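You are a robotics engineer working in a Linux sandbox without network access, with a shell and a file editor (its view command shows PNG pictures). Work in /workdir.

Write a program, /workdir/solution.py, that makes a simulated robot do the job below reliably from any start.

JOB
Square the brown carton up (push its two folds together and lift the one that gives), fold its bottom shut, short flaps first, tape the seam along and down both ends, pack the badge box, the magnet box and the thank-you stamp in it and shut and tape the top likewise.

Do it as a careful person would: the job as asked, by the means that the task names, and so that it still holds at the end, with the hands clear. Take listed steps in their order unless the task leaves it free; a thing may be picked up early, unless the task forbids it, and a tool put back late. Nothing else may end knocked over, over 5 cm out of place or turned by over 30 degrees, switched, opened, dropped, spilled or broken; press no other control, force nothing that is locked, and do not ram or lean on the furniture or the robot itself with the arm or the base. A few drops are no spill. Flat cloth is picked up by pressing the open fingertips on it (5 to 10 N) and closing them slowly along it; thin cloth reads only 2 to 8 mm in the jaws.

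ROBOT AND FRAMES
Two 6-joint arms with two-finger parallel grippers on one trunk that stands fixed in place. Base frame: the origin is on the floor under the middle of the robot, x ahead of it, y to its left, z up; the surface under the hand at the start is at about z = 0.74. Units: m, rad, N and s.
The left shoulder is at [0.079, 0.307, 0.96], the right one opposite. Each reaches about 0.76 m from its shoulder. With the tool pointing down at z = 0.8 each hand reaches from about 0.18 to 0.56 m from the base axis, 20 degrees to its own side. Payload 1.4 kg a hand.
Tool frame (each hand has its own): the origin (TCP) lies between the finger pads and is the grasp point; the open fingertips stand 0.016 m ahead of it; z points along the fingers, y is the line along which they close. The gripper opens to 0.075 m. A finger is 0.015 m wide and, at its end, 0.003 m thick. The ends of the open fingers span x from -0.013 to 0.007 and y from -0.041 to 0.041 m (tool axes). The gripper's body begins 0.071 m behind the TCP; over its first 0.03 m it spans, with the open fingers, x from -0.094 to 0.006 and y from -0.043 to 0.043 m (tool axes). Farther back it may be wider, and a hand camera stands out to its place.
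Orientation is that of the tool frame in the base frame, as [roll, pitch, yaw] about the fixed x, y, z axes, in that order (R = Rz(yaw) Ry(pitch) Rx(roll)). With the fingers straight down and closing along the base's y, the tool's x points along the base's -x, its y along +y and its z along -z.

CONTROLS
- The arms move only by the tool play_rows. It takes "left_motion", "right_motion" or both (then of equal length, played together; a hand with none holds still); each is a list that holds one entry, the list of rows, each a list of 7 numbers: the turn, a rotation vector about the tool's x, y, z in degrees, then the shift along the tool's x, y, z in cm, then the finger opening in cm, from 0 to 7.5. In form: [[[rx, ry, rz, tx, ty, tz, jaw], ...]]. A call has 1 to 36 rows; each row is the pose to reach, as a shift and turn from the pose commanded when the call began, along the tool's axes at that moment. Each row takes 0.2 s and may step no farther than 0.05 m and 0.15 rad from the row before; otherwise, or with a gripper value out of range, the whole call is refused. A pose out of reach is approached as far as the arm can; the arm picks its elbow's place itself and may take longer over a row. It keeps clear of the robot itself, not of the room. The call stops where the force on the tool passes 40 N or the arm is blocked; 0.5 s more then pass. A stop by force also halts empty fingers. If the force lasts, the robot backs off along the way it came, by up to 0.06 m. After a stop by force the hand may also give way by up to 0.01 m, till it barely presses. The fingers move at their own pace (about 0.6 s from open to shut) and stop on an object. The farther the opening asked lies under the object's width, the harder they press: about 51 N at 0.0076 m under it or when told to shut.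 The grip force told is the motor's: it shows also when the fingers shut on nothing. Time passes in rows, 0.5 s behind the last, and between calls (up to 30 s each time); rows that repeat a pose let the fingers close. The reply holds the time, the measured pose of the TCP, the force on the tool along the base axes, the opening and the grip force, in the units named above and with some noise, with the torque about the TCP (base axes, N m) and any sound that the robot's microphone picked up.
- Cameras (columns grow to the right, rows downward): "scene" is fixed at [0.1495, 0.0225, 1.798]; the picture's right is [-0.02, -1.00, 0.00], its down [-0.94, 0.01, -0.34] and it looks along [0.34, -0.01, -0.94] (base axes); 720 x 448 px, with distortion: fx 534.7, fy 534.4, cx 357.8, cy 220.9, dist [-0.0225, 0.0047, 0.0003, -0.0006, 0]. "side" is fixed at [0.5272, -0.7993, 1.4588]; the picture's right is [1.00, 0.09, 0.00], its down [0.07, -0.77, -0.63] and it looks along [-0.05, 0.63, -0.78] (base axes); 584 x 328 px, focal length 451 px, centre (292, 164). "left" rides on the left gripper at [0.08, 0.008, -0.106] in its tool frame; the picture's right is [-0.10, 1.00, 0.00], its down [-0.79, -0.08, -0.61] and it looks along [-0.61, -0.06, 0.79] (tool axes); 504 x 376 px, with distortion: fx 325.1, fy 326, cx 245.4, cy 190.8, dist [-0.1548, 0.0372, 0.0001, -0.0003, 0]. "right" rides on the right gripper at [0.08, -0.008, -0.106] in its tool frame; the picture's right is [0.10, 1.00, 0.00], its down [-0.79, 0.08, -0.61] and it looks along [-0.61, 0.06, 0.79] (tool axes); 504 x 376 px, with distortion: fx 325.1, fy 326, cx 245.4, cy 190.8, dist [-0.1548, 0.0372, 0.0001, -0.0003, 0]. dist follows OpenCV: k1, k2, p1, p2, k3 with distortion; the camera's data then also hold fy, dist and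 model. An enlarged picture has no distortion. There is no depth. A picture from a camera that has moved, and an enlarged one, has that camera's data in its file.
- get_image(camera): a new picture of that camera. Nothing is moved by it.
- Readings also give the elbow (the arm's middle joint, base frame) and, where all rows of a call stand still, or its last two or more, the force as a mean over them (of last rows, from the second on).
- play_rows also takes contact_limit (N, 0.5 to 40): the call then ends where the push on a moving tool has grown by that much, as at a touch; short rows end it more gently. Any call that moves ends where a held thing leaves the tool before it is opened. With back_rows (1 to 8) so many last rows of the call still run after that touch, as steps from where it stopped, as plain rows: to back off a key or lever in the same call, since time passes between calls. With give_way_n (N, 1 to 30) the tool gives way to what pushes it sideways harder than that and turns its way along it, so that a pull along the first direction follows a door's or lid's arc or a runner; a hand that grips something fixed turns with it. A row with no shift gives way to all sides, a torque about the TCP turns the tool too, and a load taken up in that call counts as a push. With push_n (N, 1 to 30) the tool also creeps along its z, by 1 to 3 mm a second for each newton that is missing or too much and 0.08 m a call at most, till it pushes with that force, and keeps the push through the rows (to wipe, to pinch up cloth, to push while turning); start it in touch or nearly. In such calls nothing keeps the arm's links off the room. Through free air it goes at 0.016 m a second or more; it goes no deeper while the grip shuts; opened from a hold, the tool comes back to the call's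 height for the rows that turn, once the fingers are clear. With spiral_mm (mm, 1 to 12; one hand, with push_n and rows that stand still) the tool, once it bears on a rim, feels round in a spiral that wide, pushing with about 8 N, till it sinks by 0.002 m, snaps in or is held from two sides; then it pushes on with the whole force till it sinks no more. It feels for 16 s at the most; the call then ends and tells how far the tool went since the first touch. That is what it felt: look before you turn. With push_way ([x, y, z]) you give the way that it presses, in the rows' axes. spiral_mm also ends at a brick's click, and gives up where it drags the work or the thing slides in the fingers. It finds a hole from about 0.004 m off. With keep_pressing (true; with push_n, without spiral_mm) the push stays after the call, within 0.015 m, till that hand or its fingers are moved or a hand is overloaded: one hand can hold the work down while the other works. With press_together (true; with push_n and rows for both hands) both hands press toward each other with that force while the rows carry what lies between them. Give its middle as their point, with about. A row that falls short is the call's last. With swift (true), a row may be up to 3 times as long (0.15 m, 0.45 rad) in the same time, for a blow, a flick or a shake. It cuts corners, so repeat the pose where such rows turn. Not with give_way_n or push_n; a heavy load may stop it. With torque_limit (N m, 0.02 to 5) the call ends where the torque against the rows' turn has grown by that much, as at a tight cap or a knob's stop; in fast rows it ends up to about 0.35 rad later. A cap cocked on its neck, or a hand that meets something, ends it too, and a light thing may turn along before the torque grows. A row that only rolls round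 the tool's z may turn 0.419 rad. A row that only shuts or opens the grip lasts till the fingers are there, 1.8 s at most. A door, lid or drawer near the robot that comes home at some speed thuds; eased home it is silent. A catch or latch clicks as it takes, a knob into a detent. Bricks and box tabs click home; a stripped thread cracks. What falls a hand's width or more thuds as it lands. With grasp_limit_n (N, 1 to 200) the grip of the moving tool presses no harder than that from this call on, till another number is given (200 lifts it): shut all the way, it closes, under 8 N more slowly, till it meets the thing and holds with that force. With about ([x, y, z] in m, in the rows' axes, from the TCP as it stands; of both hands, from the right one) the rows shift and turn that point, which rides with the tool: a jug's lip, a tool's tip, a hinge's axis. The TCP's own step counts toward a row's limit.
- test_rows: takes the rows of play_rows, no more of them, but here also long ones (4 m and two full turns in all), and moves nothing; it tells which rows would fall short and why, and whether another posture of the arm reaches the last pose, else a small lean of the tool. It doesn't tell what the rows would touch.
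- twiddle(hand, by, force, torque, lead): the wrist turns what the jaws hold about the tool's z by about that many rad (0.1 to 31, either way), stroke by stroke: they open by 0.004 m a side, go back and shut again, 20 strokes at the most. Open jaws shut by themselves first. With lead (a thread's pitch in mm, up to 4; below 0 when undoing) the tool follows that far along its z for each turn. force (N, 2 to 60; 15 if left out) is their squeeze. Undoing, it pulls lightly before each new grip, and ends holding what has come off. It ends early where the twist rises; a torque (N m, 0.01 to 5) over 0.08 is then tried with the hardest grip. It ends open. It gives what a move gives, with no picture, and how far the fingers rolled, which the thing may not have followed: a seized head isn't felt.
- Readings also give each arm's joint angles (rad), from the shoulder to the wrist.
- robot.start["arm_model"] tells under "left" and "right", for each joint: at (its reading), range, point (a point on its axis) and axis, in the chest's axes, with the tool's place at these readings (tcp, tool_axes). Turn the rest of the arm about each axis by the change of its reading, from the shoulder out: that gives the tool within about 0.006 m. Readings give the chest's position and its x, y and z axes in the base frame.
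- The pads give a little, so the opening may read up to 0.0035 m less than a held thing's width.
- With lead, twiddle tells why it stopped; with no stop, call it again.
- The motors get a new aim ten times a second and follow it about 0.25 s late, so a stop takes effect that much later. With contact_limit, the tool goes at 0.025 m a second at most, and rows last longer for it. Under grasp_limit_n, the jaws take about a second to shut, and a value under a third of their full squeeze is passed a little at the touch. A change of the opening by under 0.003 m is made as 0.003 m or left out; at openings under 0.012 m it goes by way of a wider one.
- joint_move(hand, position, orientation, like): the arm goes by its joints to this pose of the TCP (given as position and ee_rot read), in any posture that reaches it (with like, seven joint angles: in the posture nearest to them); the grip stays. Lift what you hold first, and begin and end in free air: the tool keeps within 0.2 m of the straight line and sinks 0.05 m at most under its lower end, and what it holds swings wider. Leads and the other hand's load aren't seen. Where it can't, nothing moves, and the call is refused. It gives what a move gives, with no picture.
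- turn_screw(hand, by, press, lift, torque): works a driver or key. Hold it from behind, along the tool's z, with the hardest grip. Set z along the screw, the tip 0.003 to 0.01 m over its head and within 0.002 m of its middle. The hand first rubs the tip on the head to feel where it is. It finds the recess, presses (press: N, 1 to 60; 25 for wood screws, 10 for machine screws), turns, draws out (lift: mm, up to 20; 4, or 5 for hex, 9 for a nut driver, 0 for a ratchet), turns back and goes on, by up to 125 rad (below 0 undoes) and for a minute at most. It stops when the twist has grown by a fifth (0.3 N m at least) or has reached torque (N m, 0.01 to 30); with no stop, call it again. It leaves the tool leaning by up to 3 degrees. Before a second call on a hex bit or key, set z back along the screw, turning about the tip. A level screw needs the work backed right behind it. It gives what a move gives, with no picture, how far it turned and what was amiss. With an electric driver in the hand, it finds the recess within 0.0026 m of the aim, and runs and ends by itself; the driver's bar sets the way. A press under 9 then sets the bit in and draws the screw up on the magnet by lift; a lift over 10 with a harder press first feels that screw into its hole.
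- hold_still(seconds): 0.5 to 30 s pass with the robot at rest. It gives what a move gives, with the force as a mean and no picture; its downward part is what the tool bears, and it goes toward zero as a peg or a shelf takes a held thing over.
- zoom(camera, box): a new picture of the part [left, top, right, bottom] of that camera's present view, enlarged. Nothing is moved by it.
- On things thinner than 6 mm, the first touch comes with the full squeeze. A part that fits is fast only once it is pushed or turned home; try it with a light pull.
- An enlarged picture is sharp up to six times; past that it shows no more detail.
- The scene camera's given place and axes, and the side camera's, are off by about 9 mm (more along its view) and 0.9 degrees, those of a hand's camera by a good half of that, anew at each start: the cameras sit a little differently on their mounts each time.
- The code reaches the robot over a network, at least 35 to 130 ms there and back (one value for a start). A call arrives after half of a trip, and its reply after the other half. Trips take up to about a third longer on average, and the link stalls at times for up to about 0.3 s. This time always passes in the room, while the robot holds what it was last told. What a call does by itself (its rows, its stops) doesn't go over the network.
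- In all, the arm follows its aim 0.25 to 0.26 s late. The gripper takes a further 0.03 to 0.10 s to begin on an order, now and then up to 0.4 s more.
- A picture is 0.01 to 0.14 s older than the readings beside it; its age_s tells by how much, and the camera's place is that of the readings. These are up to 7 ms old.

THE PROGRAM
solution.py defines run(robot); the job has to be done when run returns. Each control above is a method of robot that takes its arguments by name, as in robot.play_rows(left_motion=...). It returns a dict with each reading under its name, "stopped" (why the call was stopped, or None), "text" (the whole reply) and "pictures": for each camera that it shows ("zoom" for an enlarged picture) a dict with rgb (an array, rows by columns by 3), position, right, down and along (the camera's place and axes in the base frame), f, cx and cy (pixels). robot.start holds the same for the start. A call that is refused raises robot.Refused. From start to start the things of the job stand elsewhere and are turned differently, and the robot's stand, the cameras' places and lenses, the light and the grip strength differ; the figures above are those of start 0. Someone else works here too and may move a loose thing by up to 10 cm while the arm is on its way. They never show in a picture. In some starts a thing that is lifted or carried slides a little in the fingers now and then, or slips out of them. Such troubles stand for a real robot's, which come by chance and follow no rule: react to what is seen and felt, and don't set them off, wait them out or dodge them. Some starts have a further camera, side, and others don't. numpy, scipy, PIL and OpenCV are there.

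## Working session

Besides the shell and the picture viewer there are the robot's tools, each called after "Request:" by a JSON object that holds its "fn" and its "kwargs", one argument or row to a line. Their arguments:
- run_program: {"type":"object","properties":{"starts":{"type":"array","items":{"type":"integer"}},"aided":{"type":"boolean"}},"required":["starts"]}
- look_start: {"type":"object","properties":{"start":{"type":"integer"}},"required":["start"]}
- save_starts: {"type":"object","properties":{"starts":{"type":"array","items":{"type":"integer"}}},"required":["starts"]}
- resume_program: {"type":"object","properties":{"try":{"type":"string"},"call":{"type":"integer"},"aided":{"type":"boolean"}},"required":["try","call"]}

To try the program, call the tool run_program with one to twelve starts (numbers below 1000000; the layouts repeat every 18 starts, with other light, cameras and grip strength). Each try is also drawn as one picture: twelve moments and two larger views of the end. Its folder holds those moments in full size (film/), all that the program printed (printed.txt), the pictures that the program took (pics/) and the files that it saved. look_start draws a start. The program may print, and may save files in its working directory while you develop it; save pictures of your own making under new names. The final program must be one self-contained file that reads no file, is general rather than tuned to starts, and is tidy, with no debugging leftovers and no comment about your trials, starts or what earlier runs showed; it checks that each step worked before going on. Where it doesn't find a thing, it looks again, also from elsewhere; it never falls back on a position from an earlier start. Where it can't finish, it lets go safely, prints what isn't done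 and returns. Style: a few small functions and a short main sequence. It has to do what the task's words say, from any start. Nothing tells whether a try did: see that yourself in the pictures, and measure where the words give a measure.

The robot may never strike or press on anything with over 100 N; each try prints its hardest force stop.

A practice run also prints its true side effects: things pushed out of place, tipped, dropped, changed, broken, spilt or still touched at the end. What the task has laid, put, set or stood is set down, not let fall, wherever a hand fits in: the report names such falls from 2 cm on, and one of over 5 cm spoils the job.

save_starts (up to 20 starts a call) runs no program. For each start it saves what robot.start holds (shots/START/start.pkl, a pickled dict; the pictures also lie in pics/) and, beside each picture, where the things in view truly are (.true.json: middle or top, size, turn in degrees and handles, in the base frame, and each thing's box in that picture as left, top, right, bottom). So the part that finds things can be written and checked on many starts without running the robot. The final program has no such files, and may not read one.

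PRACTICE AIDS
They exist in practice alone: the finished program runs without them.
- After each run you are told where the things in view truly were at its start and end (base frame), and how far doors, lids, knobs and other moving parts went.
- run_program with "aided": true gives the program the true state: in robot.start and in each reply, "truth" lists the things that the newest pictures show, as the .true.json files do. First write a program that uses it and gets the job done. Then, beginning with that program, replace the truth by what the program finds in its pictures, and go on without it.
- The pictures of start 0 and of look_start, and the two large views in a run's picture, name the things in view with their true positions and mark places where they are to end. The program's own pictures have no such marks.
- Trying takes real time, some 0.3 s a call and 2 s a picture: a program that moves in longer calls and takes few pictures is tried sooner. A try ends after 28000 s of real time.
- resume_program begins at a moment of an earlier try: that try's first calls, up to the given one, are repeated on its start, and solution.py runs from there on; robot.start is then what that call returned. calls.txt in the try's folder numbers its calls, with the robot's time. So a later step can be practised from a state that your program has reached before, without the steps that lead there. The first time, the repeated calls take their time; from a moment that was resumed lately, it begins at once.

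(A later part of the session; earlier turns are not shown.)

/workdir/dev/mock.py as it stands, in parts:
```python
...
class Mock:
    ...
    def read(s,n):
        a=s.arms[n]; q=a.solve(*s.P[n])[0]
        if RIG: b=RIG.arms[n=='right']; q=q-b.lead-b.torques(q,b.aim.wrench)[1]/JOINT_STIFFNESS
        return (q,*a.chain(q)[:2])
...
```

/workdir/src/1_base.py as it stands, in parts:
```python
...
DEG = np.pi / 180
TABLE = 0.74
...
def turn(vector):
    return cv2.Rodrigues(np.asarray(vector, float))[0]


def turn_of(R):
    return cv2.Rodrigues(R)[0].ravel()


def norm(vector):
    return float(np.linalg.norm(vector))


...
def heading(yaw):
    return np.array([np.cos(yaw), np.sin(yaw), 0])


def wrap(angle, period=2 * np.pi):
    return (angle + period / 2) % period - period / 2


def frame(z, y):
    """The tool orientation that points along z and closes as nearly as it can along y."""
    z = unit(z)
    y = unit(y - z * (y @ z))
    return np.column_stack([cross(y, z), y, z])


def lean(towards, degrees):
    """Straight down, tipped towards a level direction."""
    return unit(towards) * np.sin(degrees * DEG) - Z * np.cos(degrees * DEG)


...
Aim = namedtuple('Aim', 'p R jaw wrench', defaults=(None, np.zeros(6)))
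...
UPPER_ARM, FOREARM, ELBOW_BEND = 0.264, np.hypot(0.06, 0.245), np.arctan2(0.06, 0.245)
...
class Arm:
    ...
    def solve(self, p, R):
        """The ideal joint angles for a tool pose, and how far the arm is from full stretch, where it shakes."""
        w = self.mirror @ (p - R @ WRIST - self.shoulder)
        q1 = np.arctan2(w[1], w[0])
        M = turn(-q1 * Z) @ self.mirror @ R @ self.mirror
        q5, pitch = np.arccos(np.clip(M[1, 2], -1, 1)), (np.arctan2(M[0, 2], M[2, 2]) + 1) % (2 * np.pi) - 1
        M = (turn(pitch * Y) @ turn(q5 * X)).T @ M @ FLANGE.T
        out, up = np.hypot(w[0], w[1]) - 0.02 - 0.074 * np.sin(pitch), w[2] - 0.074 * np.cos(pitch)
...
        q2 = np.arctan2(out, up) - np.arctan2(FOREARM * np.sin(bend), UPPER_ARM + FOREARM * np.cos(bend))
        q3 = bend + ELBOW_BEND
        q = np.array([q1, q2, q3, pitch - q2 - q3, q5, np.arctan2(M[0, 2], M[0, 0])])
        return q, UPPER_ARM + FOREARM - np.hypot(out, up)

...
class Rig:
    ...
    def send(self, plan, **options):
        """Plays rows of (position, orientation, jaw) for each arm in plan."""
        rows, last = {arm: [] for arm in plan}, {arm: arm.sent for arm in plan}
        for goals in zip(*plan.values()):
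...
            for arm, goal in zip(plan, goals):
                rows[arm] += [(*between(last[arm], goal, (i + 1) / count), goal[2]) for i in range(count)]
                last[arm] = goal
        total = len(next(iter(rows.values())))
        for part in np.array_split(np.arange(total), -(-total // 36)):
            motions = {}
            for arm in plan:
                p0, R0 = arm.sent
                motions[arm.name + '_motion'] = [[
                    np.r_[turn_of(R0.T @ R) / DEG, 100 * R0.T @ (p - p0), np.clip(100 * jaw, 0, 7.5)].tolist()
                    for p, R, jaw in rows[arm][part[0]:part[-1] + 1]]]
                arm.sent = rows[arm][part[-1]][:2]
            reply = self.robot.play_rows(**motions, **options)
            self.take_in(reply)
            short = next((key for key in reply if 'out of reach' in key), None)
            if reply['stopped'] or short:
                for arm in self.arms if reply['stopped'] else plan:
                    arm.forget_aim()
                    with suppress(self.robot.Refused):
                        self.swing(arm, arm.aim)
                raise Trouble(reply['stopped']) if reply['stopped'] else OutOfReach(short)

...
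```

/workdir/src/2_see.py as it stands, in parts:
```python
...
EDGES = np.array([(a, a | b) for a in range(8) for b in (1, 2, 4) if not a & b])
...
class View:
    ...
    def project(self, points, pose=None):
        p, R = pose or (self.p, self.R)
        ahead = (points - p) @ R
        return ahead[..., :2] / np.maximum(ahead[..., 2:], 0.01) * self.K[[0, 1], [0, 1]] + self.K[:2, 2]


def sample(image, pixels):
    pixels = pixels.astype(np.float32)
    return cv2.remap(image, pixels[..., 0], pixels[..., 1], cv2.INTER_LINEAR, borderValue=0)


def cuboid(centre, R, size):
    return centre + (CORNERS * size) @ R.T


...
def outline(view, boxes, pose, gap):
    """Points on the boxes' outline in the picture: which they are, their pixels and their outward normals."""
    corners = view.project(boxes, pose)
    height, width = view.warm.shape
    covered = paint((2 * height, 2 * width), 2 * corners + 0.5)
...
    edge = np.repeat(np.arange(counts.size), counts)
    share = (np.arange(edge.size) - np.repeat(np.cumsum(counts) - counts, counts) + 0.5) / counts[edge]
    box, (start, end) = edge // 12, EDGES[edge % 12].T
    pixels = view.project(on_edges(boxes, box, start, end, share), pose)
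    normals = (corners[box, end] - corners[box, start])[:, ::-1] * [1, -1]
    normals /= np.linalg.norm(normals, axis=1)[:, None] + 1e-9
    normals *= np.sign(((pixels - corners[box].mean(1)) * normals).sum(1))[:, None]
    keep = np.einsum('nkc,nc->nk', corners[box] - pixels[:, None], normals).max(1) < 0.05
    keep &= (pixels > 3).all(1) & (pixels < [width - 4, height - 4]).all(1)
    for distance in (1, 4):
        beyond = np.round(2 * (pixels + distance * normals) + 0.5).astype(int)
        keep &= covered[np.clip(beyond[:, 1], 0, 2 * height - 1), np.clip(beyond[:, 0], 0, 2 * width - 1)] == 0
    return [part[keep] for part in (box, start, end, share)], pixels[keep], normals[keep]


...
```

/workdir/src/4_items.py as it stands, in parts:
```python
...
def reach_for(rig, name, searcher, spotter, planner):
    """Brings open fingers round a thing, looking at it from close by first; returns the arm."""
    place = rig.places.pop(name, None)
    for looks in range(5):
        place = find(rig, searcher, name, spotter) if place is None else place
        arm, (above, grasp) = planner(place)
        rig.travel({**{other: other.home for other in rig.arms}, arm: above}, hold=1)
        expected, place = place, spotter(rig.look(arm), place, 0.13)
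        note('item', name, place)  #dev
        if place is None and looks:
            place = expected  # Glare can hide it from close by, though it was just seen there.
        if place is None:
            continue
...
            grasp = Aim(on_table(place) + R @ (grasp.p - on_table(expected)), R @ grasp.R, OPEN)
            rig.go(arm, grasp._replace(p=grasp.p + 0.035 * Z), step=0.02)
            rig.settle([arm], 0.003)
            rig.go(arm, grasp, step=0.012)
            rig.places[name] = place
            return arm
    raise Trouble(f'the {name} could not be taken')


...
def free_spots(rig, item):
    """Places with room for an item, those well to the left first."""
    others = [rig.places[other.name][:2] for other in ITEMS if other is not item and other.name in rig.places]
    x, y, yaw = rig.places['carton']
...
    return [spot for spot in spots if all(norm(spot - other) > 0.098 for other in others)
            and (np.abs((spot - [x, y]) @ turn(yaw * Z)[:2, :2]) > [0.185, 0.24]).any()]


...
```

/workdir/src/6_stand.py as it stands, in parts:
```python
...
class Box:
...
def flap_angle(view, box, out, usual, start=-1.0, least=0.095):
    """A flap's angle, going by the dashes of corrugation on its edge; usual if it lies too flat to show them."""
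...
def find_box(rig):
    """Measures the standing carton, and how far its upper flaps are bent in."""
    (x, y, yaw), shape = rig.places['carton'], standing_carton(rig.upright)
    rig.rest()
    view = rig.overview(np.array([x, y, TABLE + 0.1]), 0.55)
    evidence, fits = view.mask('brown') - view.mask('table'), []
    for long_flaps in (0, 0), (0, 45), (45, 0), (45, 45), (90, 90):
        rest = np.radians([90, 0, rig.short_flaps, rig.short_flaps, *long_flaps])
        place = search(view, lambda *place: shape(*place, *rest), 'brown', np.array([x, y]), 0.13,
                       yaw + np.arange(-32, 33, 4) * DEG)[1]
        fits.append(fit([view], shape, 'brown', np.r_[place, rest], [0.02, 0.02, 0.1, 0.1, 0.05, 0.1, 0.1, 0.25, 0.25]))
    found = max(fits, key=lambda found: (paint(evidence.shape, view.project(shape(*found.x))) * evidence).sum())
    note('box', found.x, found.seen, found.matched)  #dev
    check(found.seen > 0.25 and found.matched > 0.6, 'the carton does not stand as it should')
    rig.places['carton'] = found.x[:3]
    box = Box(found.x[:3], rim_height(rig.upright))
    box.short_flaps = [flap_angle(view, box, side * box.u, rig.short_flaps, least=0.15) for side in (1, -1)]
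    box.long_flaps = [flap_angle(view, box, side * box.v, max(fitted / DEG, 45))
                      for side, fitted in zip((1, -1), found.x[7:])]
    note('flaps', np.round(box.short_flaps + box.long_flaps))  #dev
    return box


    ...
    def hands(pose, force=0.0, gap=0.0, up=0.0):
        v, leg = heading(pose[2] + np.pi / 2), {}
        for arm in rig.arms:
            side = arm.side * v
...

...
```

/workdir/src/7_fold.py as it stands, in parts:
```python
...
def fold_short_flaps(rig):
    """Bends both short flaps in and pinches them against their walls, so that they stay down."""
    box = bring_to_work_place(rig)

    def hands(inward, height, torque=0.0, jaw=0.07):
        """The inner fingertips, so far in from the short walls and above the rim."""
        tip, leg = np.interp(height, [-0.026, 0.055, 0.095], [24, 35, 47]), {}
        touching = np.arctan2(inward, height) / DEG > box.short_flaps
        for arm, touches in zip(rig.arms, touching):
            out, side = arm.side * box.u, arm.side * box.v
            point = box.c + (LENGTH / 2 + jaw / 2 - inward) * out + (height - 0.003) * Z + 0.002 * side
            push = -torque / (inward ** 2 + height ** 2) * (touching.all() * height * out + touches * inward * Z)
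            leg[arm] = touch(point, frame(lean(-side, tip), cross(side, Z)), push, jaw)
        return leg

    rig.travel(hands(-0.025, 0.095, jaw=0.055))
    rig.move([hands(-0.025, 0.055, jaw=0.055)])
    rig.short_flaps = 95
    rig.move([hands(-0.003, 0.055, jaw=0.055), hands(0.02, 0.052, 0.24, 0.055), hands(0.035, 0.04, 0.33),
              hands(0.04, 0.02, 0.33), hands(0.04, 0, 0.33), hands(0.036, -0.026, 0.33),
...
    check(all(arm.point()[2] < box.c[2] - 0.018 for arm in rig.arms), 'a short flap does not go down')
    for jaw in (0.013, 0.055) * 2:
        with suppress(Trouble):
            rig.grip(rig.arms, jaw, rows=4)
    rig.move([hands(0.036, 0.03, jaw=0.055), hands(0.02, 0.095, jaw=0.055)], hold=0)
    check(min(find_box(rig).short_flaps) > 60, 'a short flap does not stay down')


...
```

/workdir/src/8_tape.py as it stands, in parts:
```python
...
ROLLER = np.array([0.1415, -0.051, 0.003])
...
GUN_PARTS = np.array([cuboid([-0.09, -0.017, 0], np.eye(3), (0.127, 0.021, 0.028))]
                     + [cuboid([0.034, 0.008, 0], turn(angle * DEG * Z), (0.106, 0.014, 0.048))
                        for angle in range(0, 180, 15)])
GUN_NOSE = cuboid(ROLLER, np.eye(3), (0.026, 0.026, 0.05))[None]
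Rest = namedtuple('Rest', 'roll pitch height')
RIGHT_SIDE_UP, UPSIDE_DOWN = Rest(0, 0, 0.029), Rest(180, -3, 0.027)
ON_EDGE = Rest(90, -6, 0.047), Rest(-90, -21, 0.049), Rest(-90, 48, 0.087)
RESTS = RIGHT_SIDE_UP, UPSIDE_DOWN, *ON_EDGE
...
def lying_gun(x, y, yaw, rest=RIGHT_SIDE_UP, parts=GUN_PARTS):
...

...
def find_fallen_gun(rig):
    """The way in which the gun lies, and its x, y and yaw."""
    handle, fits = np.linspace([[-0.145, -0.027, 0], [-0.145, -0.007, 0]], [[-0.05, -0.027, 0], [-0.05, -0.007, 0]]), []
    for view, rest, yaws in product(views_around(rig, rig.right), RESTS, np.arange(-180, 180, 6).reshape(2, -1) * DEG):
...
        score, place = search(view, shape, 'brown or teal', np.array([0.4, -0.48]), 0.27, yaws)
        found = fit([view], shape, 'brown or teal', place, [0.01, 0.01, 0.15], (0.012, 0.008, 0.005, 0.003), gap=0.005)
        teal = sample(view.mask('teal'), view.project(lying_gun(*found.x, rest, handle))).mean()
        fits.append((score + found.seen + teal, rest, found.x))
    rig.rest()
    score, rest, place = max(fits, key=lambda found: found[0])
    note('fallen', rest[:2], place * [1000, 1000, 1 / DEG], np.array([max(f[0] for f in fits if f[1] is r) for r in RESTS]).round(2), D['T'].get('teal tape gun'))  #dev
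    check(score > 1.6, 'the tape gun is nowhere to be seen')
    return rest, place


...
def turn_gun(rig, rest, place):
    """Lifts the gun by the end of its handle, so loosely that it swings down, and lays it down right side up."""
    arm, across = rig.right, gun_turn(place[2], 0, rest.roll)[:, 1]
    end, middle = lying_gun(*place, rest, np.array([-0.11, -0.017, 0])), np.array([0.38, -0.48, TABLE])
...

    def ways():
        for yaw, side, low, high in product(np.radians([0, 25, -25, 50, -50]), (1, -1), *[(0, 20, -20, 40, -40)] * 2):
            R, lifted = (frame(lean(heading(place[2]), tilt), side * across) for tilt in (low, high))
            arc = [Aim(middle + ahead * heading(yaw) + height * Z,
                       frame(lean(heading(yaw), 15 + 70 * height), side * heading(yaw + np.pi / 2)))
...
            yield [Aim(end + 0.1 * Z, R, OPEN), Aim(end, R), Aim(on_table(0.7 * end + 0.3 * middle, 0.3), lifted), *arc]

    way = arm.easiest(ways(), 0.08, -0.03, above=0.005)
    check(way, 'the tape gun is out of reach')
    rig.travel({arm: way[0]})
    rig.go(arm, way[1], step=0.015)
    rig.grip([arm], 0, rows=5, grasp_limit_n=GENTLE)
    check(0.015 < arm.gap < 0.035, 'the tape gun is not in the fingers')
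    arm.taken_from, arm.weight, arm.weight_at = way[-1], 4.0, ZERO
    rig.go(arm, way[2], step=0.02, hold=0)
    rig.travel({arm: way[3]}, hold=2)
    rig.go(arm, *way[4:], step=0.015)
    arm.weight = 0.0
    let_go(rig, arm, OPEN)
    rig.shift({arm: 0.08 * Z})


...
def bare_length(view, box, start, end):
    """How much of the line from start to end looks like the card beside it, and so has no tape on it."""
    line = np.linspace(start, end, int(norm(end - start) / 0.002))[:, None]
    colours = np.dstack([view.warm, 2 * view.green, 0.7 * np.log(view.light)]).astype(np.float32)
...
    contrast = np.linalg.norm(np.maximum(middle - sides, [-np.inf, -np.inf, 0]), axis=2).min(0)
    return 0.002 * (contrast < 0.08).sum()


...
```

```bash
cd /workdir && cp -r src /tmp/src_113 && cat > /tmp/tidy.py <<'EOF'
import re
def sub(path,a,b):
    s=open(path).read(); assert s.count(a)==1,(path,a,s.count(a)); open(path,'w').write(s.replace(a,b))
sub('src/1_base.py',"""        bend = np.arccos(np.clip((out ** 2 + up ** 2 - UPPER_ARM ** 2 - FOREARM ** 2) / (2 * UPPER_ARM * FOREARM), -1, 1))
""","""        cosine = (out ** 2 + up ** 2 - UPPER_ARM ** 2 - FOREARM ** 2) / (2 * UPPER_ARM * FOREARM)
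        bend = np.arccos(np.clip(cosine, -1, 1))
""")
sub('src/1_base.py',"""            count = 1 + int(max(max(norm(goal[0] - last[arm][0]) / 0.048, norm(turn_of(last[arm][1].T @ goal[1])) / 0.145)
                                for arm, goal in zip(plan, goals)))
""","""            count = 1 + int(max(max(norm(p - last[arm][0]) / 0.048, norm(turn_of(last[arm][1].T @ R)) / 0.145)
                                for arm, (p, R, _) in zip(plan, goals)))
""")
sub('src/2_see.py',"""    counts = np.ceil(np.linalg.norm(boxes[:, EDGES[:, 0]] - boxes[:, EDGES[:, 1]], axis=2) / gap - 0.6).astype(int).ravel()
""","""    lengths = np.linalg.norm(boxes[:, EDGES[:, 0]] - boxes[:, EDGES[:, 1]], axis=2).ravel()
    counts = np.ceil(lengths / gap - 0.6).astype(int)
""")
sub('src/4_items.py',"""        if place is not None and norm((place - expected)[:2]) < 0.02 and abs(wrap(place[2] - expected[2], np.pi)) < 0.15:
            R = turn(wrap(place[2] - expected[2], np.pi) * Z)
""","""        if place is None:
            continue
        turned = wrap(place[2] - expected[2], np.pi)
        if norm((place - expected)[:2]) < 0.02 and abs(turned) < 0.15:
            R = turn(turned * Z)
""")
sub('src/4_items.py',"""    spots = [np.array([x, y]) for y in (0.325, 0.37, 0.25, 0.18, 0.11, 0.04, -0.02) for x in np.arange(0.28, 0.53, 0.02)]
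""","""    spots = [np.array([ahead, left]) for left in (0.325, 0.37, 0.25, 0.18, 0.11, 0.04, -0.02)
             for ahead in np.arange(0.28, 0.53, 0.02)]
""")
sub('src/6_stand.py',"""    box.long_flaps = [flap_angle(view, box, side * box.v, max(fitted / DEG, 45)) for side, fitted in zip((1, -1), found.x[7:])]
""","""    box.long_flaps = [flap_angle(view, box, side * box.v, max(fitted / DEG, 45))
                      for side, fitted in zip((1, -1), found.x[7:])]
""")
sub('src/7_fold.py',"""              hands(0.04, 0.02, 0.33), hands(0.04, 0, 0.33), hands(0.036, -0.026, 0.33), hands(0.044, -0.026, 0.17, 0.055)],
             step=0.01)
""","""              hands(0.04, 0.02, 0.33), hands(0.04, 0, 0.33), hands(0.036, -0.026, 0.33),
              hands(0.044, -0.026, 0.17, 0.055)], step=0.01)
""")
sub('src/8_tape.py',"""        shape = partial(lying_gun, rest=rest, parts=np.concatenate([GUN_PARTS, GUN_NOSE]) if rest in ON_EDGE else GUN_PARTS)
""","""        parts = np.concatenate([GUN_PARTS, GUN_NOSE]) if rest in ON_EDGE else GUN_PARTS
        shape = partial(lying_gun, rest=rest, parts=parts)
""")
sub('src/8_tape.py',"""            arc = [Aim(middle + ahead * heading(yaw) + height * Z,
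                       frame(lean(heading(yaw), 15 + 70 * height), side * heading(yaw + np.pi / 2)))
                   for ahead, height in ((0.13, 0.3), (0.13, 0.26), (0.06, 0.25), (-0.02, 0.21), (-0.08, 0.12), (-0.09, 0.031))]
""","""            arc = [Aim(middle + ahead * heading(yaw) + height * Z,
                       frame(lean(heading(yaw), 15 + 70 * height), side * heading(yaw + np.pi / 2)))
                   for ahead, height in zip((0.13, 0.13, 0.06, -0.02, -0.08, -0.09), (0.3, 0.26, 0.25, 0.21, 0.12, 0.031))]
""")
sub('src/8_tape.py',"""                   for ahead, height in zip((0.13, 0.13, 0.06, -0.02, -0.08, -0.09), (0.3, 0.26, 0.25, 0.21, 0.12, 0.031))]
""","""                   for ahead, height in laying]
""")
sub('src/8_tape.py',"""    end, middle = lying_gun(*place, rest, np.array([-0.11, -0.017, 0])), np.array([0.38, -0.48, TABLE])
""","""    end, middle = lying_gun(*place, rest, np.array([-0.11, -0.017, 0])), np.array([0.38, -0.48, TABLE])
    laying = (0.13, 0.3), (0.13, 0.26), (0.06, 0.25), (-0.02, 0.21), (-0.08, 0.12), (-0.09, 0.031)
""")
sub('src/8_tape.py',"""    middle, *sides = (np.median(sample(colours, view.project(line + np.outer(np.linspace(v - 0.01, v + 0.01, 9), box.v))), 1)
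                      for v in (0, 0.05, -0.05))
""","""    band = line + np.outer(np.linspace(-0.01, 0.01, 9), box.v)
    middle, *sides = (np.median(sample(colours, view.project(band + v * box.v)), 1) for v in (0, 0.05, -0.05))
""")
sub('src/8_tape.py',"""GUN_NOSE = cuboid(ROLLER, np.eye(3), (0.026, 0.026, 0.05))[None]


Rest""","""GUN_NOSE = cuboid(ROLLER, np.eye(3), (0.026, 0.026, 0.05))[None]
Rest""")
EOF
python3 /tmp/tidy.py && ./fin.py && awk 'length>120 {print FNR": "length}' solution.py; python3 -m pyflakes solution.py 2>&1 | head; grep -n '#' solution.py; cp solution.py /tmp/solution_final_114.py
```

```text
1702 lines
python3.13: No module named pyflakes
30:# ---- geometry
76:# ---- the arms
88:# How far an arm may differ from its readings: joint zeros, joint flex, shoulder place and turn, camera place and turn.
385:# ---- seeing
560:# ---- the shapes of the things
600:# ---- finding things, and finding out how the arms and cameras are off
729:# ---- the three things to pack
776:            place = expected  # Glare can hide it from close by, though it was just seen there.
854:# ---- squaring the carton up
969:# ---- standing the carton up and moving it
1135:# ---- folding the flaps
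1209:            fold_short_flaps(rig)  # One of them is in the long flap's way.
1212:# ---- the tape gun
1367:# ---- taping
1370:FAR_STRAY = -0.0055  # The stretched arm carries the gun left of where it reads.
1550:# ---- turning the carton over
1589:# ---- packing
1651:# ---- the job
```

Request:
{"fn": "run_program", "kwargs": {
  "starts": [48,49,50,51,52,53,54,55,56,57,58,59]
}}

```text
start 48: the program ran to its end; ended at 832 s after 516 calls; force stops 0; side effects: none; picture: runs/114_start48/film.png
truly, at the start (base frame, m): brown carton middle [0.426, -0.145, 0.742], turned -75.0 degrees; badge box middle [0.31, 0.206, 0.755], turned 26.0 degrees; brown carton inside top [0.383, -0.156, 0.818], turned -75.0 degrees; magnet box middle [0.451, 0.061, 0.757], turned 89.0 degrees; thank-you stamp middle [0.601, 0.12, 0.752], turned 119.0 degrees; brown carton left bottom flap middle [0.335, -0.133, 0.748], turned to 0.0 degrees (shut 90.0, open 0.0); brown carton front bottom flap middle [0.34, -0.168, 0.742], turned to 0.0 degrees (shut 90.0, open 0.0); brown carton left wall middle [0.417, -0.111, 0.748], turned to 2.0 degrees (shut 90.0, open 0.0); brown carton back bottom flap middle [0.378, -0.313, 0.751], turned to 0.0 degrees (shut 90.0, open 0.0); brown carton back wall middle [0.464, -0.29, 0.751], turned to 178.0 degrees (shut 90.0, open 0.0); brown carton left top flap middle [0.5, -0.09, 0.748], turned to 0.0 degrees (shut 90.0, open 0.0); brown carton front top flap middle [0.512, -0.123, 0.742], turned to 0.0 degrees (shut 90.0, open 0.0); brown carton back top flap middle [0.55, -0.268, 0.751], turned to 0.0 degrees (shut 90.0, open 0.0); teal tape gun middle [0.444, -0.499, 0.769], turned 24.0 degrees
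truly, at the end (base frame, m): brown carton middle [0.354, 0.018, 0.792], turned 20.0 degrees; badge box middle [0.38, -0.022, 0.761], turned 27.0 degrees; brown carton inside top [0.38, -0.054, 0.748], turned 20.0 degrees; magnet box middle [0.402, -0.079, 0.763], turned -160.0 degrees; thank-you stamp middle [0.381, -0.029, 0.788], turned -160.0 degrees; teal tape gun middle [0.44, -0.503, 0.769], turned 25.0 degrees; brown carton left top flap middle [0.313, -0.076, 0.837], turned to 93.5 degrees (shut 90.0, open 0.0); brown carton back top flap middle [0.399, -0.088, 0.843], turned to 90.5 degrees (shut 90.0, open 0.0); brown carton left wall middle [0.278, -0.091, 0.792], turned to 87.4 degrees (shut 90.0, open 0.0); brown carton back wall middle [0.412, -0.124, 0.792], turned to 92.6 degrees (shut 90.0, open 0.0); brown carton front top flap middle [0.367, -0.018, 0.843], turned to 90.4 degrees (shut 90.0, open 0.0); brown carton left bottom flap middle [0.313, -0.076, 0.749], turned to 95.1 degrees (shut 90.0, open 0.0)
truly, parts that move: brown carton left bottom flap turns from 90 (shut) to 0 (open) degrees: 0 at the start, 0 to 168.5 on the way, 95.1 at the end; brown carton front bottom flap turns from 90 (shut) to 0 (open) degrees: 0 at the start, -1.3 to 90.5 on the way, 90 at the end; brown carton left wall turns from 90 (shut) to 0 (open) degrees: 2 at the start, 2 to 135 on the way, 87.4 at the end; brown carton back bottom flap turns from 90 (shut) to 0 (open) degrees: 0 at the start, -20.3 to 90.5 on the way, 90 at the end; brown carton back wall turns from 90 (shut) to 0 (open) degrees: 178 at the start, 45 to 178 on the way, 92.6 at the end; brown carton left top flap turns from 90 (shut) to 0 (open) degrees: 0 at the start, 0 to 162.3 on the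 way, 93.5 at the end; brown carton front top flap turns from 90 (shut) to 0 (open) degrees: 0 at the start, -0.6 to 90.4 on the way, 90.4 at the end; brown carton back top flap turns from 90 (shut) to 0 (open) degrees: 0 at the start, -1.6 to 90.6 on the way, 90.5 at the end
clear_table: the badge box is not in the fingers
The carton is packed and taped shut.

start 49: the program ran to its end; ended at 860 s after 553 calls; force stops 0; side effects: none; picture: runs/114_start49/film.png
truly, at the start (base frame, m): brown carton middle [0.513, -0.089, 0.742], turned -95.0 degrees; badge box middle [0.316, 0.065, 0.755], turned -110.0 degrees; brown carton inside top [0.469, -0.085, 0.818], turned -95.0 degrees; magnet box middle [0.428, 0.133, 0.757], turned -24.0 degrees; thank-you stamp middle [0.549, 0.076, 0.752], turned 171.0 degrees; brown carton back bottom flap middle [0.412, -0.231, 0.751], turned to 0.0 degrees (shut 90.0, open 0.0); brown carton right bottom flap middle [0.413, -0.266, 0.744], turned to -0.0 degrees (shut 90.0, open 0.0); brown carton front bottom flap middle [0.425, -0.081, 0.742], turned to 0.0 degrees (shut 90.0, open 0.0); brown carton back wall middle [0.501, -0.238, 0.751], turned to 178.0 degrees (shut 90.0, open 0.0); brown carton right wall middle [0.498, -0.273, 0.744], turned to 2.0 degrees (shut 90.0, open 0.0); brown carton left bottom flap middle [0.432, -0.047, 0.748], turned to 0.0 degrees (shut 90.0, open 0.0); brown carton left wall middle [0.516, -0.054, 0.748], turned to 2.0 degrees (shut 90.0, open 0.0); brown carton back top flap middle [0.589, -0.245, 0.751], turned to 0.0 degrees (shut 90.0, open 0.0); teal tape gun middle [0.46, -0.469, 0.769], turned 31.0 degrees; brown carton front top flap middle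 [0.602, -0.096, 0.742], turned to 0.0 degrees (shut 90.0, open 0.0); brown carton left top flap middle [0.601, -0.061, 0.748], turned to 0.0 degrees (shut 90.0, open 0.0)
truly, at the end (base frame, m): brown carton middle [0.36, 0.028, 0.792], turned 20.0 degrees; badge box middle [0.382, -0.018, 0.76], turned -159.0 degrees; brown carton inside top [0.386, -0.045, 0.748], turned 20.0 degrees; magnet box middle [0.41, -0.071, 0.763], turned 21.0 degrees; teal tape gun middle [0.458, -0.468, 0.769], turned 32.0 degrees; brown carton left top flap middle [0.319, -0.067, 0.836], turned to 94.7 degrees (shut 90.0, open 0.0); brown carton back top flap middle [0.405, -0.079, 0.843], turned to 90.6 degrees (shut 90.0, open 0.0); brown carton left wall middle [0.284, -0.082, 0.792], turned to 87.4 degrees (shut 90.0, open 0.0); brown carton back wall middle [0.418, -0.115, 0.792], turned to 92.6 degrees (shut 90.0, open 0.0); brown carton front top flap middle [0.373, -0.008, 0.843], turned to 90.4 degrees (shut 90.0, open 0.0)
truly, parts that move: brown carton back bottom flap turns from 90 (shut) to 0 (open) degrees: 0 at the start, -21.9 to 90.6 on the way, 90 at the end; brown carton right bottom flap turns from 90 (shut) to 0 (open) degrees: -0 at the start, -0 to 167.7 on the way, 89.7 at the end; brown carton front bottom flap turns from 90 (shut) to 0 (open) degrees: 0 at the start, -1.5 to 90.5 on the way, 90 at the end; brown carton back wall turns from 90 (shut) to 0 (open) degrees: 178 at the start, 45 to 178 on the way, 92.6 at the end; brown carton right wall turns from 90 (shut) to 0 (open) degrees: 2 at the start, 2 to 135 on the way, 87.4 at the end; brown carton left bottom flap turns from 90 (shut) to 0 (open) degrees: 0 at the start, 0 to 166.7 on the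 way, 93.4 at the end; brown carton left wall turns from 90 (shut) to 0 (open) degrees: 2 at the start, 2 to 135 on the way, 87.4 at the end; brown carton back top flap turns from 90 (shut) to 0 (open) degrees: 0 at the start, -1.8 to 90.6 on the way, 90.6 at the end
clear_table: stopped in row 11 (left hand): the held thing left the tool; the commanded pose is now the measured one
The carton is packed and taped shut.

start 50: the program ran to its end; ended at 842 s after 535 calls; force stops 0; side effects: none; picture: runs/114_start50/film.png
truly, at the start (base frame, m): brown carton middle [0.456, -0.208, 0.742], turned -112.0 degrees; badge box middle [0.451, -0.01, 0.755], turned -33.0 degrees; brown carton inside top [0.414, -0.192, 0.818], turned -112.0 degrees; magnet box middle [0.436, 0.163, 0.757], turned 96.0 degrees; thank-you stamp middle [0.701, 0.06, 0.752], turned -178.0 degrees; brown carton back bottom flap middle [0.318, -0.314, 0.751], turned to 0.0 degrees (shut 90.0, open 0.0); brown carton back wall middle [0.4, -0.347, 0.751], turned to 178.0 degrees (shut 90.0, open 0.0); brown carton front bottom flap middle [0.373, -0.175, 0.742], turned to 0.0 degrees (shut 90.0, open 0.0); brown carton left bottom flap middle [0.39, -0.144, 0.748], turned to 0.0 degrees (shut 90.0, open 0.0); brown carton left wall middle [0.469, -0.175, 0.748], turned to 2.0 degrees (shut 90.0, open 0.0); brown carton back top flap middle [0.483, -0.38, 0.751], turned to 0.0 degrees (shut 90.0, open 0.0); brown carton front top flap middle [0.538, -0.241, 0.742], turned to 0.0 degrees (shut 90.0, open 0.0); brown carton left top flap middle [0.548, -0.207, 0.748], turned to 0.0 degrees (shut 90.0, open 0.0)
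truly, at the end (base frame, m): brown carton middle [0.367, 0.036, 0.792], turned 19.0 degrees; badge box middle [0.394, -0.007, 0.761], turned 20.0 degrees; brown carton inside top [0.391, -0.037, 0.748], turned 19.0 degrees; thank-you stamp middle [0.396, -0.009, 0.788], turned -161.0 degrees; brown carton left top flap middle [0.324, -0.058, 0.836], turned to 94.4 degrees (shut 90.0, open 0.0); brown carton back top flap middle [0.409, -0.071, 0.843], turned to 90.5 degrees (shut 90.0, open 0.0); brown carton back wall middle [0.422, -0.108, 0.792], turned to 92.6 degrees (shut 90.0, open 0.0); brown carton left wall middle [0.288, -0.072, 0.792], turned to 87.4 degrees (shut 90.0, open 0.0); brown carton front top flap middle [0.379, 0.0, 0.843], turned to 90.4 degrees (shut 90.0, open 0.0)
truly, parts that move: brown carton back bottom flap turns from 90 (shut) to 0 (open) degrees: 0 at the start, -21.2 to 90.4 on the way, 90 at the end; brown carton back wall turns from 90 (shut) to 0 (open) degrees: 178 at the start, 45 to 178 on the way, 92.6 at the end; brown carton front bottom flap turns from 90 (shut) to 0 (open) degrees: 0 at the start, -1.2 to 90.4 on the way, 90 at the end; brown carton left bottom flap turns from 90 (shut) to 0 (open) degrees: 0 at the start, 0 to 167.3 on the way, 90.7 at the end; brown carton left wall turns from 90 (shut) to 0 (open) degrees: 2 at the start, 2 to 135 on the way, 87.4 at the end; brown carton back top flap turns from 90 (shut) to 0 (open) degrees: 0 at the start, -1.1 to 90.6 on the way, 90.5 at the end; brown carton front top flap turns from 90 (shut) to 0 (open) degrees: 0 at the start, -0.9 to 90.4 on the way, 90.4 at the end; brown carton left top flap turns from 90 (shut) to 0 (open) degrees: 0 at the start, 0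 to 160.8 on the way, 94.4 at the end
clear_table: the thank-you stamp is not in the fingers
The carton is packed and taped shut.

start 51: the program ran to its end; ended at 1266 s after 797 calls; force stops 0; side effects: none; picture: runs/114_start51/film.png
truly, at the start (base frame, m): brown carton middle [0.33, -0.055, 0.742], turned -84.0 degrees; badge box middle [0.413, 0.148, 0.755], turned 78.0 degrees; brown carton inside top [0.286, -0.06, 0.818], turned -84.0 degrees; magnet box middle [0.611, 0.204, 0.757], turned 142.0 degrees; thank-you stamp middle [0.498, 0.107, 0.752], turned 74.0 degrees; brown carton back wall middle [0.346, -0.204, 0.751], turned to 178.0 degrees (shut 90.0, open 0.0); brown carton back top flap middle [0.435, -0.194, 0.751], turned to 0.0 degrees (shut 90.0, open 0.0); brown carton right wall middle [0.35, -0.239, 0.744], turned to 2.0 degrees (shut 90.0, open 0.0); brown carton back bottom flap middle [0.258, -0.214, 0.751], turned to 0.0 degrees (shut 90.0, open 0.0); brown carton right top flap middle [0.435, -0.23, 0.744], turned to -0.0 degrees (shut 90.0, open 0.0); brown carton right bottom flap middle [0.266, -0.248, 0.744], turned to -0.0 degrees (shut 90.0, open 0.0); brown carton left wall middle [0.326, -0.02, 0.748], turned to 2.0 degrees (shut 90.0, open 0.0); brown carton front top flap middle [0.418, -0.045, 0.742], turned to 0.0 degrees (shut 90.0, open 0.0); brown carton front bottom flap middle [0.242, -0.065, 0.742], turned to 0.0 degrees (shut 90.0, open 0.0); brown carton left top flap middle [0.411, -0.011, 0.748], turned to 0.0 degrees (shut 90.0, open 0.0); brown carton left bottom flap middle [0.242, -0.029, 0.748], turned to 0.0 degrees (shut 90.0, open 0.0)
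truly, at the end (base frame, m): brown carton middle [0.365, 0.031, 0.792], turned 17.0 degrees; badge box middle [0.39, -0.012, 0.761], turned 17.0 degrees; brown carton inside top [0.388, -0.043, 0.748], turned 17.0 degrees; magnet box middle [0.409, -0.07, 0.763], turned -162.0 degrees; teal tape gun middle [0.444, -0.463, 0.769], turned -13.0 degrees; brown carton left top flap middle [0.32, -0.062, 0.834], turned to 97.7 degrees (shut 90.0, open 0.0); brown carton back top flap middle [0.405, -0.077, 0.843], turned to 90.6 degrees (shut 90.0, open 0.0); brown carton back wall middle [0.417, -0.114, 0.792], turned to 92.5 degrees (shut 90.0, open 0.0); brown carton left wall middle [0.284, -0.075, 0.792], turned to 87.5 degrees (shut 90.0, open 0.0); brown carton front top flap middle [0.376, -0.006, 0.843], turned to 90.5 degrees (shut 90.0, open 0.0); brown carton left bottom flap middle [0.32, -0.062, 0.749], turned to 94.5 degrees (shut 90.0, open 0.0)
truly, parts that move: brown carton back wall turns from 90 (shut) to 0 (open) degrees: 178 at the start, 45 to 178 on the way, 92.5 at the end; brown carton back top flap turns from 90 (shut) to 0 (open) degrees: 0 at the start, -2.8 to 90.6 on the way, 90.6 at the end; brown carton right wall turns from 90 (shut) to 0 (open) degrees: 2 at the start, 2 to 135 on the way, 87.5 at the end; brown carton back bottom flap turns from 90 (shut) to 0 (open) degrees: 0 at the start, -22.7 to 90.6 on the way, 90 at the end; brown carton right top flap turns from 90 (shut) to 0 (open) degrees: -0 at the start, -0 to 168.5 on the way, 99.9 at the end; brown carton right bottom flap turns from 90 (shut) to 0 (open) degrees: -0 at the start, -0 to 172 on the way, 89.7 at the end; brown carton left wall turns from 90 (shut) to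 0 (open) degrees: 2 at the start, 2 to 135 on the way, 87.5 at the end; brown carton front top flap turns from 90 (shut) to 0 (open) degrees: 0 at the start, -0.8 to 90.5 on the way, 90.5 at the end
tape: the roller does not bear on the carton
tape: stopped in row 14 (right hand): the arm was blocked; the commanded pose is now the measured one
tape: the roller does not follow the carton
tape: the roller does not follow the carton
tape: the roller does not follow the carton
The carton is packed and taped shut.

start 52: the program ran to its end; ended at 996 s after 604 calls; force stops 0; side effects: none; picture: runs/114_start52/film.png
truly, at the start (base frame, m): brown carton middle [0.371, -0.258, 0.742], turned -92.0 degrees; badge box middle [0.366, -0.077, 0.755], turned -15.0 degrees; brown carton inside top [0.326, -0.256, 0.818], turned -92.0 degrees; magnet box middle [0.292, 0.034, 0.757], turned 5.0 degrees; thank-you stamp middle [0.272, -0.066, 0.752], turned -148.0 degrees; brown carton front bottom flap middle [0.282, -0.254, 0.742], turned to 0.0 degrees (shut 90.0, open 0.0); brown carton left bottom flap middle [0.287, -0.219, 0.748], turned to 0.0 degrees (shut 90.0, open 0.0); brown carton back bottom flap middle [0.276, -0.404, 0.751], turned to 0.0 degrees (shut 90.0, open 0.0); brown carton left wall middle [0.372, -0.223, 0.748], turned to 2.0 degrees (shut 90.0, open 0.0); brown carton back wall middle [0.365, -0.407, 0.751], turned to 178.0 degrees (shut 90.0, open 0.0); brown carton left top flap middle [0.457, -0.226, 0.748], turned to 0.0 degrees (shut 90.0, open 0.0); brown carton front top flap middle [0.459, -0.261, 0.742], turned to 0.0 degrees (shut 90.0, open 0.0); brown carton back top flap middle [0.453, -0.411, 0.751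], turned to 0.0 degrees (shut 90.0, open 0.0); teal tape gun middle [0.385, -0.61, 0.769], turned 9.0 degrees
truly, at the end (base frame, m): brown carton middle [0.36, 0.029, 0.792], turned 20.0 degrees; badge box middle [0.382, -0.011, 0.76], turned 30.0 degrees; brown carton inside top [0.387, -0.043, 0.748], turned 20.0 degrees; magnet box middle [0.409, -0.069, 0.763], turned 20.0 degrees; thank-you stamp middle [0.39, -0.022, 0.788], turned 20.0 degrees; brown carton left top flap middle [0.32, -0.066, 0.834], turned to 98.3 degrees (shut 90.0, open 0.0); brown carton back top flap middle [0.406, -0.077, 0.843], turned to 90.6 degrees (shut 90.0, open 0.0); teal tape gun middle [0.382, -0.611, 0.769], turned 10.0 degrees; brown carton left wall middle [0.285, -0.081, 0.792], turned to 87.4 degrees (shut 90.0, open 0.0); brown carton back wall middle [0.419, -0.113, 0.792], turned to 92.6 degrees (shut 90.0, open 0.0); brown carton front top flap middle [0.373, -0.007, 0.843], turned to 90.5 degrees (shut 90.0, open 0.0); brown carton left bottom flap middle [0.32, -0.066, 0.748], turned to 94.0 degrees (shut 90.0, open 0.0)
truly, parts that move: brown carton front bottom flap turns from 90 (shut) to 0 (open) degrees: 0 at the start, -1.5 to 90.5 on the way, 90 at the end; brown carton left bottom flap turns from 90 (shut) to 0 (open) degrees: 0 at the start, 0 to 167.8 on the way, 94 at the end; brown carton back bottom flap turns from 90 (shut) to 0 (open) degrees: 0 at the start, -22.2 to 90.5 on the way, 90 at the end; brown carton left wall turns from 90 (shut) to 0 (open) degrees: 2 at the start, 2 to 135 on the way, 87.4 at the end; brown carton back wall turns from 90 (shut) to 0 (open) degrees: 178 at the start, 45 to 178 on the way, 92.6 at the end;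 brown carton left top flap turns from 90 (shut) to 0 (open) degrees: 0 at the start, 0 to 167.5 on the way, 98.3 at the end; brown carton front top flap turns from 90 (shut) to 0 (open) degrees: 0 at the start, -1 to 90.5 on the way, 90.5 at the end; brown carton back top flap turns from 90 (shut) to 0 (open) degrees: 0 at the start, -0.5 to 90.6 on the way, 90.6 at the end
pack: stopped in row 6 (left hand): the held thing left the tool; the commanded pose is now the measured one
tape: stopped in row 5 (right hand): the held thing left the tool; the commanded pose is now the measured one
tape: stopped in row 27 (right hand): the held thing left the tool; the commanded pose is now the measured one
The carton is packed and taped shut.

start 53: the program ran to its end; ended at 1030 s after 633 calls; force stops 0; side effects: none; picture: runs/114_start53/film.png
truly, at the start (base frame, m): badge box middle [0.206, 0.041, 0.755], turned -30.0 degrees; brown carton inside top [0.273, -0.254, 0.818], turned -11.0 degrees; magnet box middle [0.327, 0.009, 0.757], turned 89.0 degrees; thank-you stamp middle [0.327, 0.112, 0.752], turned 128.0 degrees; brown carton front bottom flap middle [0.265, -0.298, 0.742], turned to 0.0 degrees (shut 90.0, open 0.0); brown carton left bottom flap middle [0.231, -0.287, 0.748], turned to 0.0 degrees (shut 90.0, open 0.0); brown carton back bottom flap middle [0.412, -0.326, 0.751], turned to 0.0 degrees (shut 90.0, open 0.0); brown carton left wall middle [0.247, -0.204, 0.748], turned to 2.0 degrees (shut 90.0, open 0.0); brown carton back wall middle [0.429, -0.239, 0.751], turned to 178.0 degrees (shut 90.0, open 0.0); brown carton left top flap middle [0.263, -0.12, 0.748], turned to 0.0 degrees (shut 90.0, open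 0.0); brown carton right bottom flap middle [0.447, -0.329, 0.744], turned to -0.0 degrees (shut 90.0, open 0.0); brown carton front top flap middle [0.298, -0.123, 0.742], turned to 0.0 degrees (shut 90.0, open 0.0); brown carton right wall middle [0.463, -0.245, 0.744], turned to 2.0 degrees (shut 90.0, open 0.0); brown carton back top flap middle [0.446, -0.151, 0.751], turned to 0.0 degrees (shut 90.0, open 0.0); teal tape gun middle [0.432, -0.545, 0.769], turned -8.0 degrees; leaflet middle [0.68, -0.116, 0.873], turned -94.0 degrees
truly, at the end (base frame, m): brown carton middle [0.372, 0.03, 0.792], turned 20.0 degrees; badge box middle [0.395, -0.01, 0.76], turned 20.0 degrees; brown carton inside top [0.399, -0.042, 0.748], turned 20.0 degrees; magnet box middle [0.416, -0.071, 0.765], turned -160.0 degrees; thank-you stamp middle [0.4, -0.02, 0.788], turned -160.0 degrees; teal tape gun middle [0.441, -0.553, 0.769], turned -7.0 degrees; brown carton left top flap middle [0.331, -0.065, 0.833], turned to 99.5 degrees (shut 90.0, open 0.0); brown carton back top flap middle [0.418, -0.076, 0.843], turned to 90.6 degrees (shut 90.0, open 0.0); brown carton left wall middle [0.297, -0.08, 0.792], turned to 87.4 degrees (shut 90.0, open 0.0); brown carton back wall middle [0.431, -0.112, 0.792], turned to 92.6 degrees (shut 90.0, open 0.0); brown carton front top flap middle [0.385, -0.006, 0.843], turned to 90.5 degrees (shut 90.0, open 0.0); brown carton left bottom flap middle [0.332, -0.065, 0.745], turned to 89.7 degrees (shut 90.0, open 0.0)
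truly, parts that move: brown carton front bottom flap turns from 90 (shut) to 0 (open) degrees: 0 at the start, -1.5 to 90.6 on the way, 90 at the end; brown carton left bottom flap turns from 90 (shut) to 0 (open) degrees: 0 at the start, 0 to 167.5 on the way, 89.7 at the end; brown carton back bottom flap turns from 90 (shut) to 0 (open) degrees: 0 at the start, -21.8 to 90.5 on the way, 90 at the end; brown carton left wall turns from 90 (shut) to 0 (open) degrees: 2 at the start, 2 to 135 on the way, 87.4 at the end; brown carton back wall turns from 90 (shut) to 0 (open) degrees: 178 at the start, 45 to 178 on the way, 92.6 at the end; brown carton left top flap turns from 90 (shut) to 0 (open) degrees: 0 at the start, 0 to 168.1 on the way, 99.5 at the end; brown carton right bottom flap turns from 90 (shut) to 0 (open) degrees: -0 at the start, -0.1 to 170.4 on the way, 89.7 at the end; brown carton front top flap turns from 90 (shut) to 0 (open) degrees: 0 at the start, -0.9 to 90.6 on the way, 90.5 at the end
clear_table: stopped in row 8 (left hand): the held thing left the tool; the commanded pose is now the measured one
clear_table: stopped in row 7 (left hand): the held thing left the tool; the commanded pose is now the measured one
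square: the folds did not give
The carton is packed and taped shut.

start 54: the program ran to its end; ended at 833 s after 520 calls; force stops 0; side effects: none; picture: runs/114_start54/film.png
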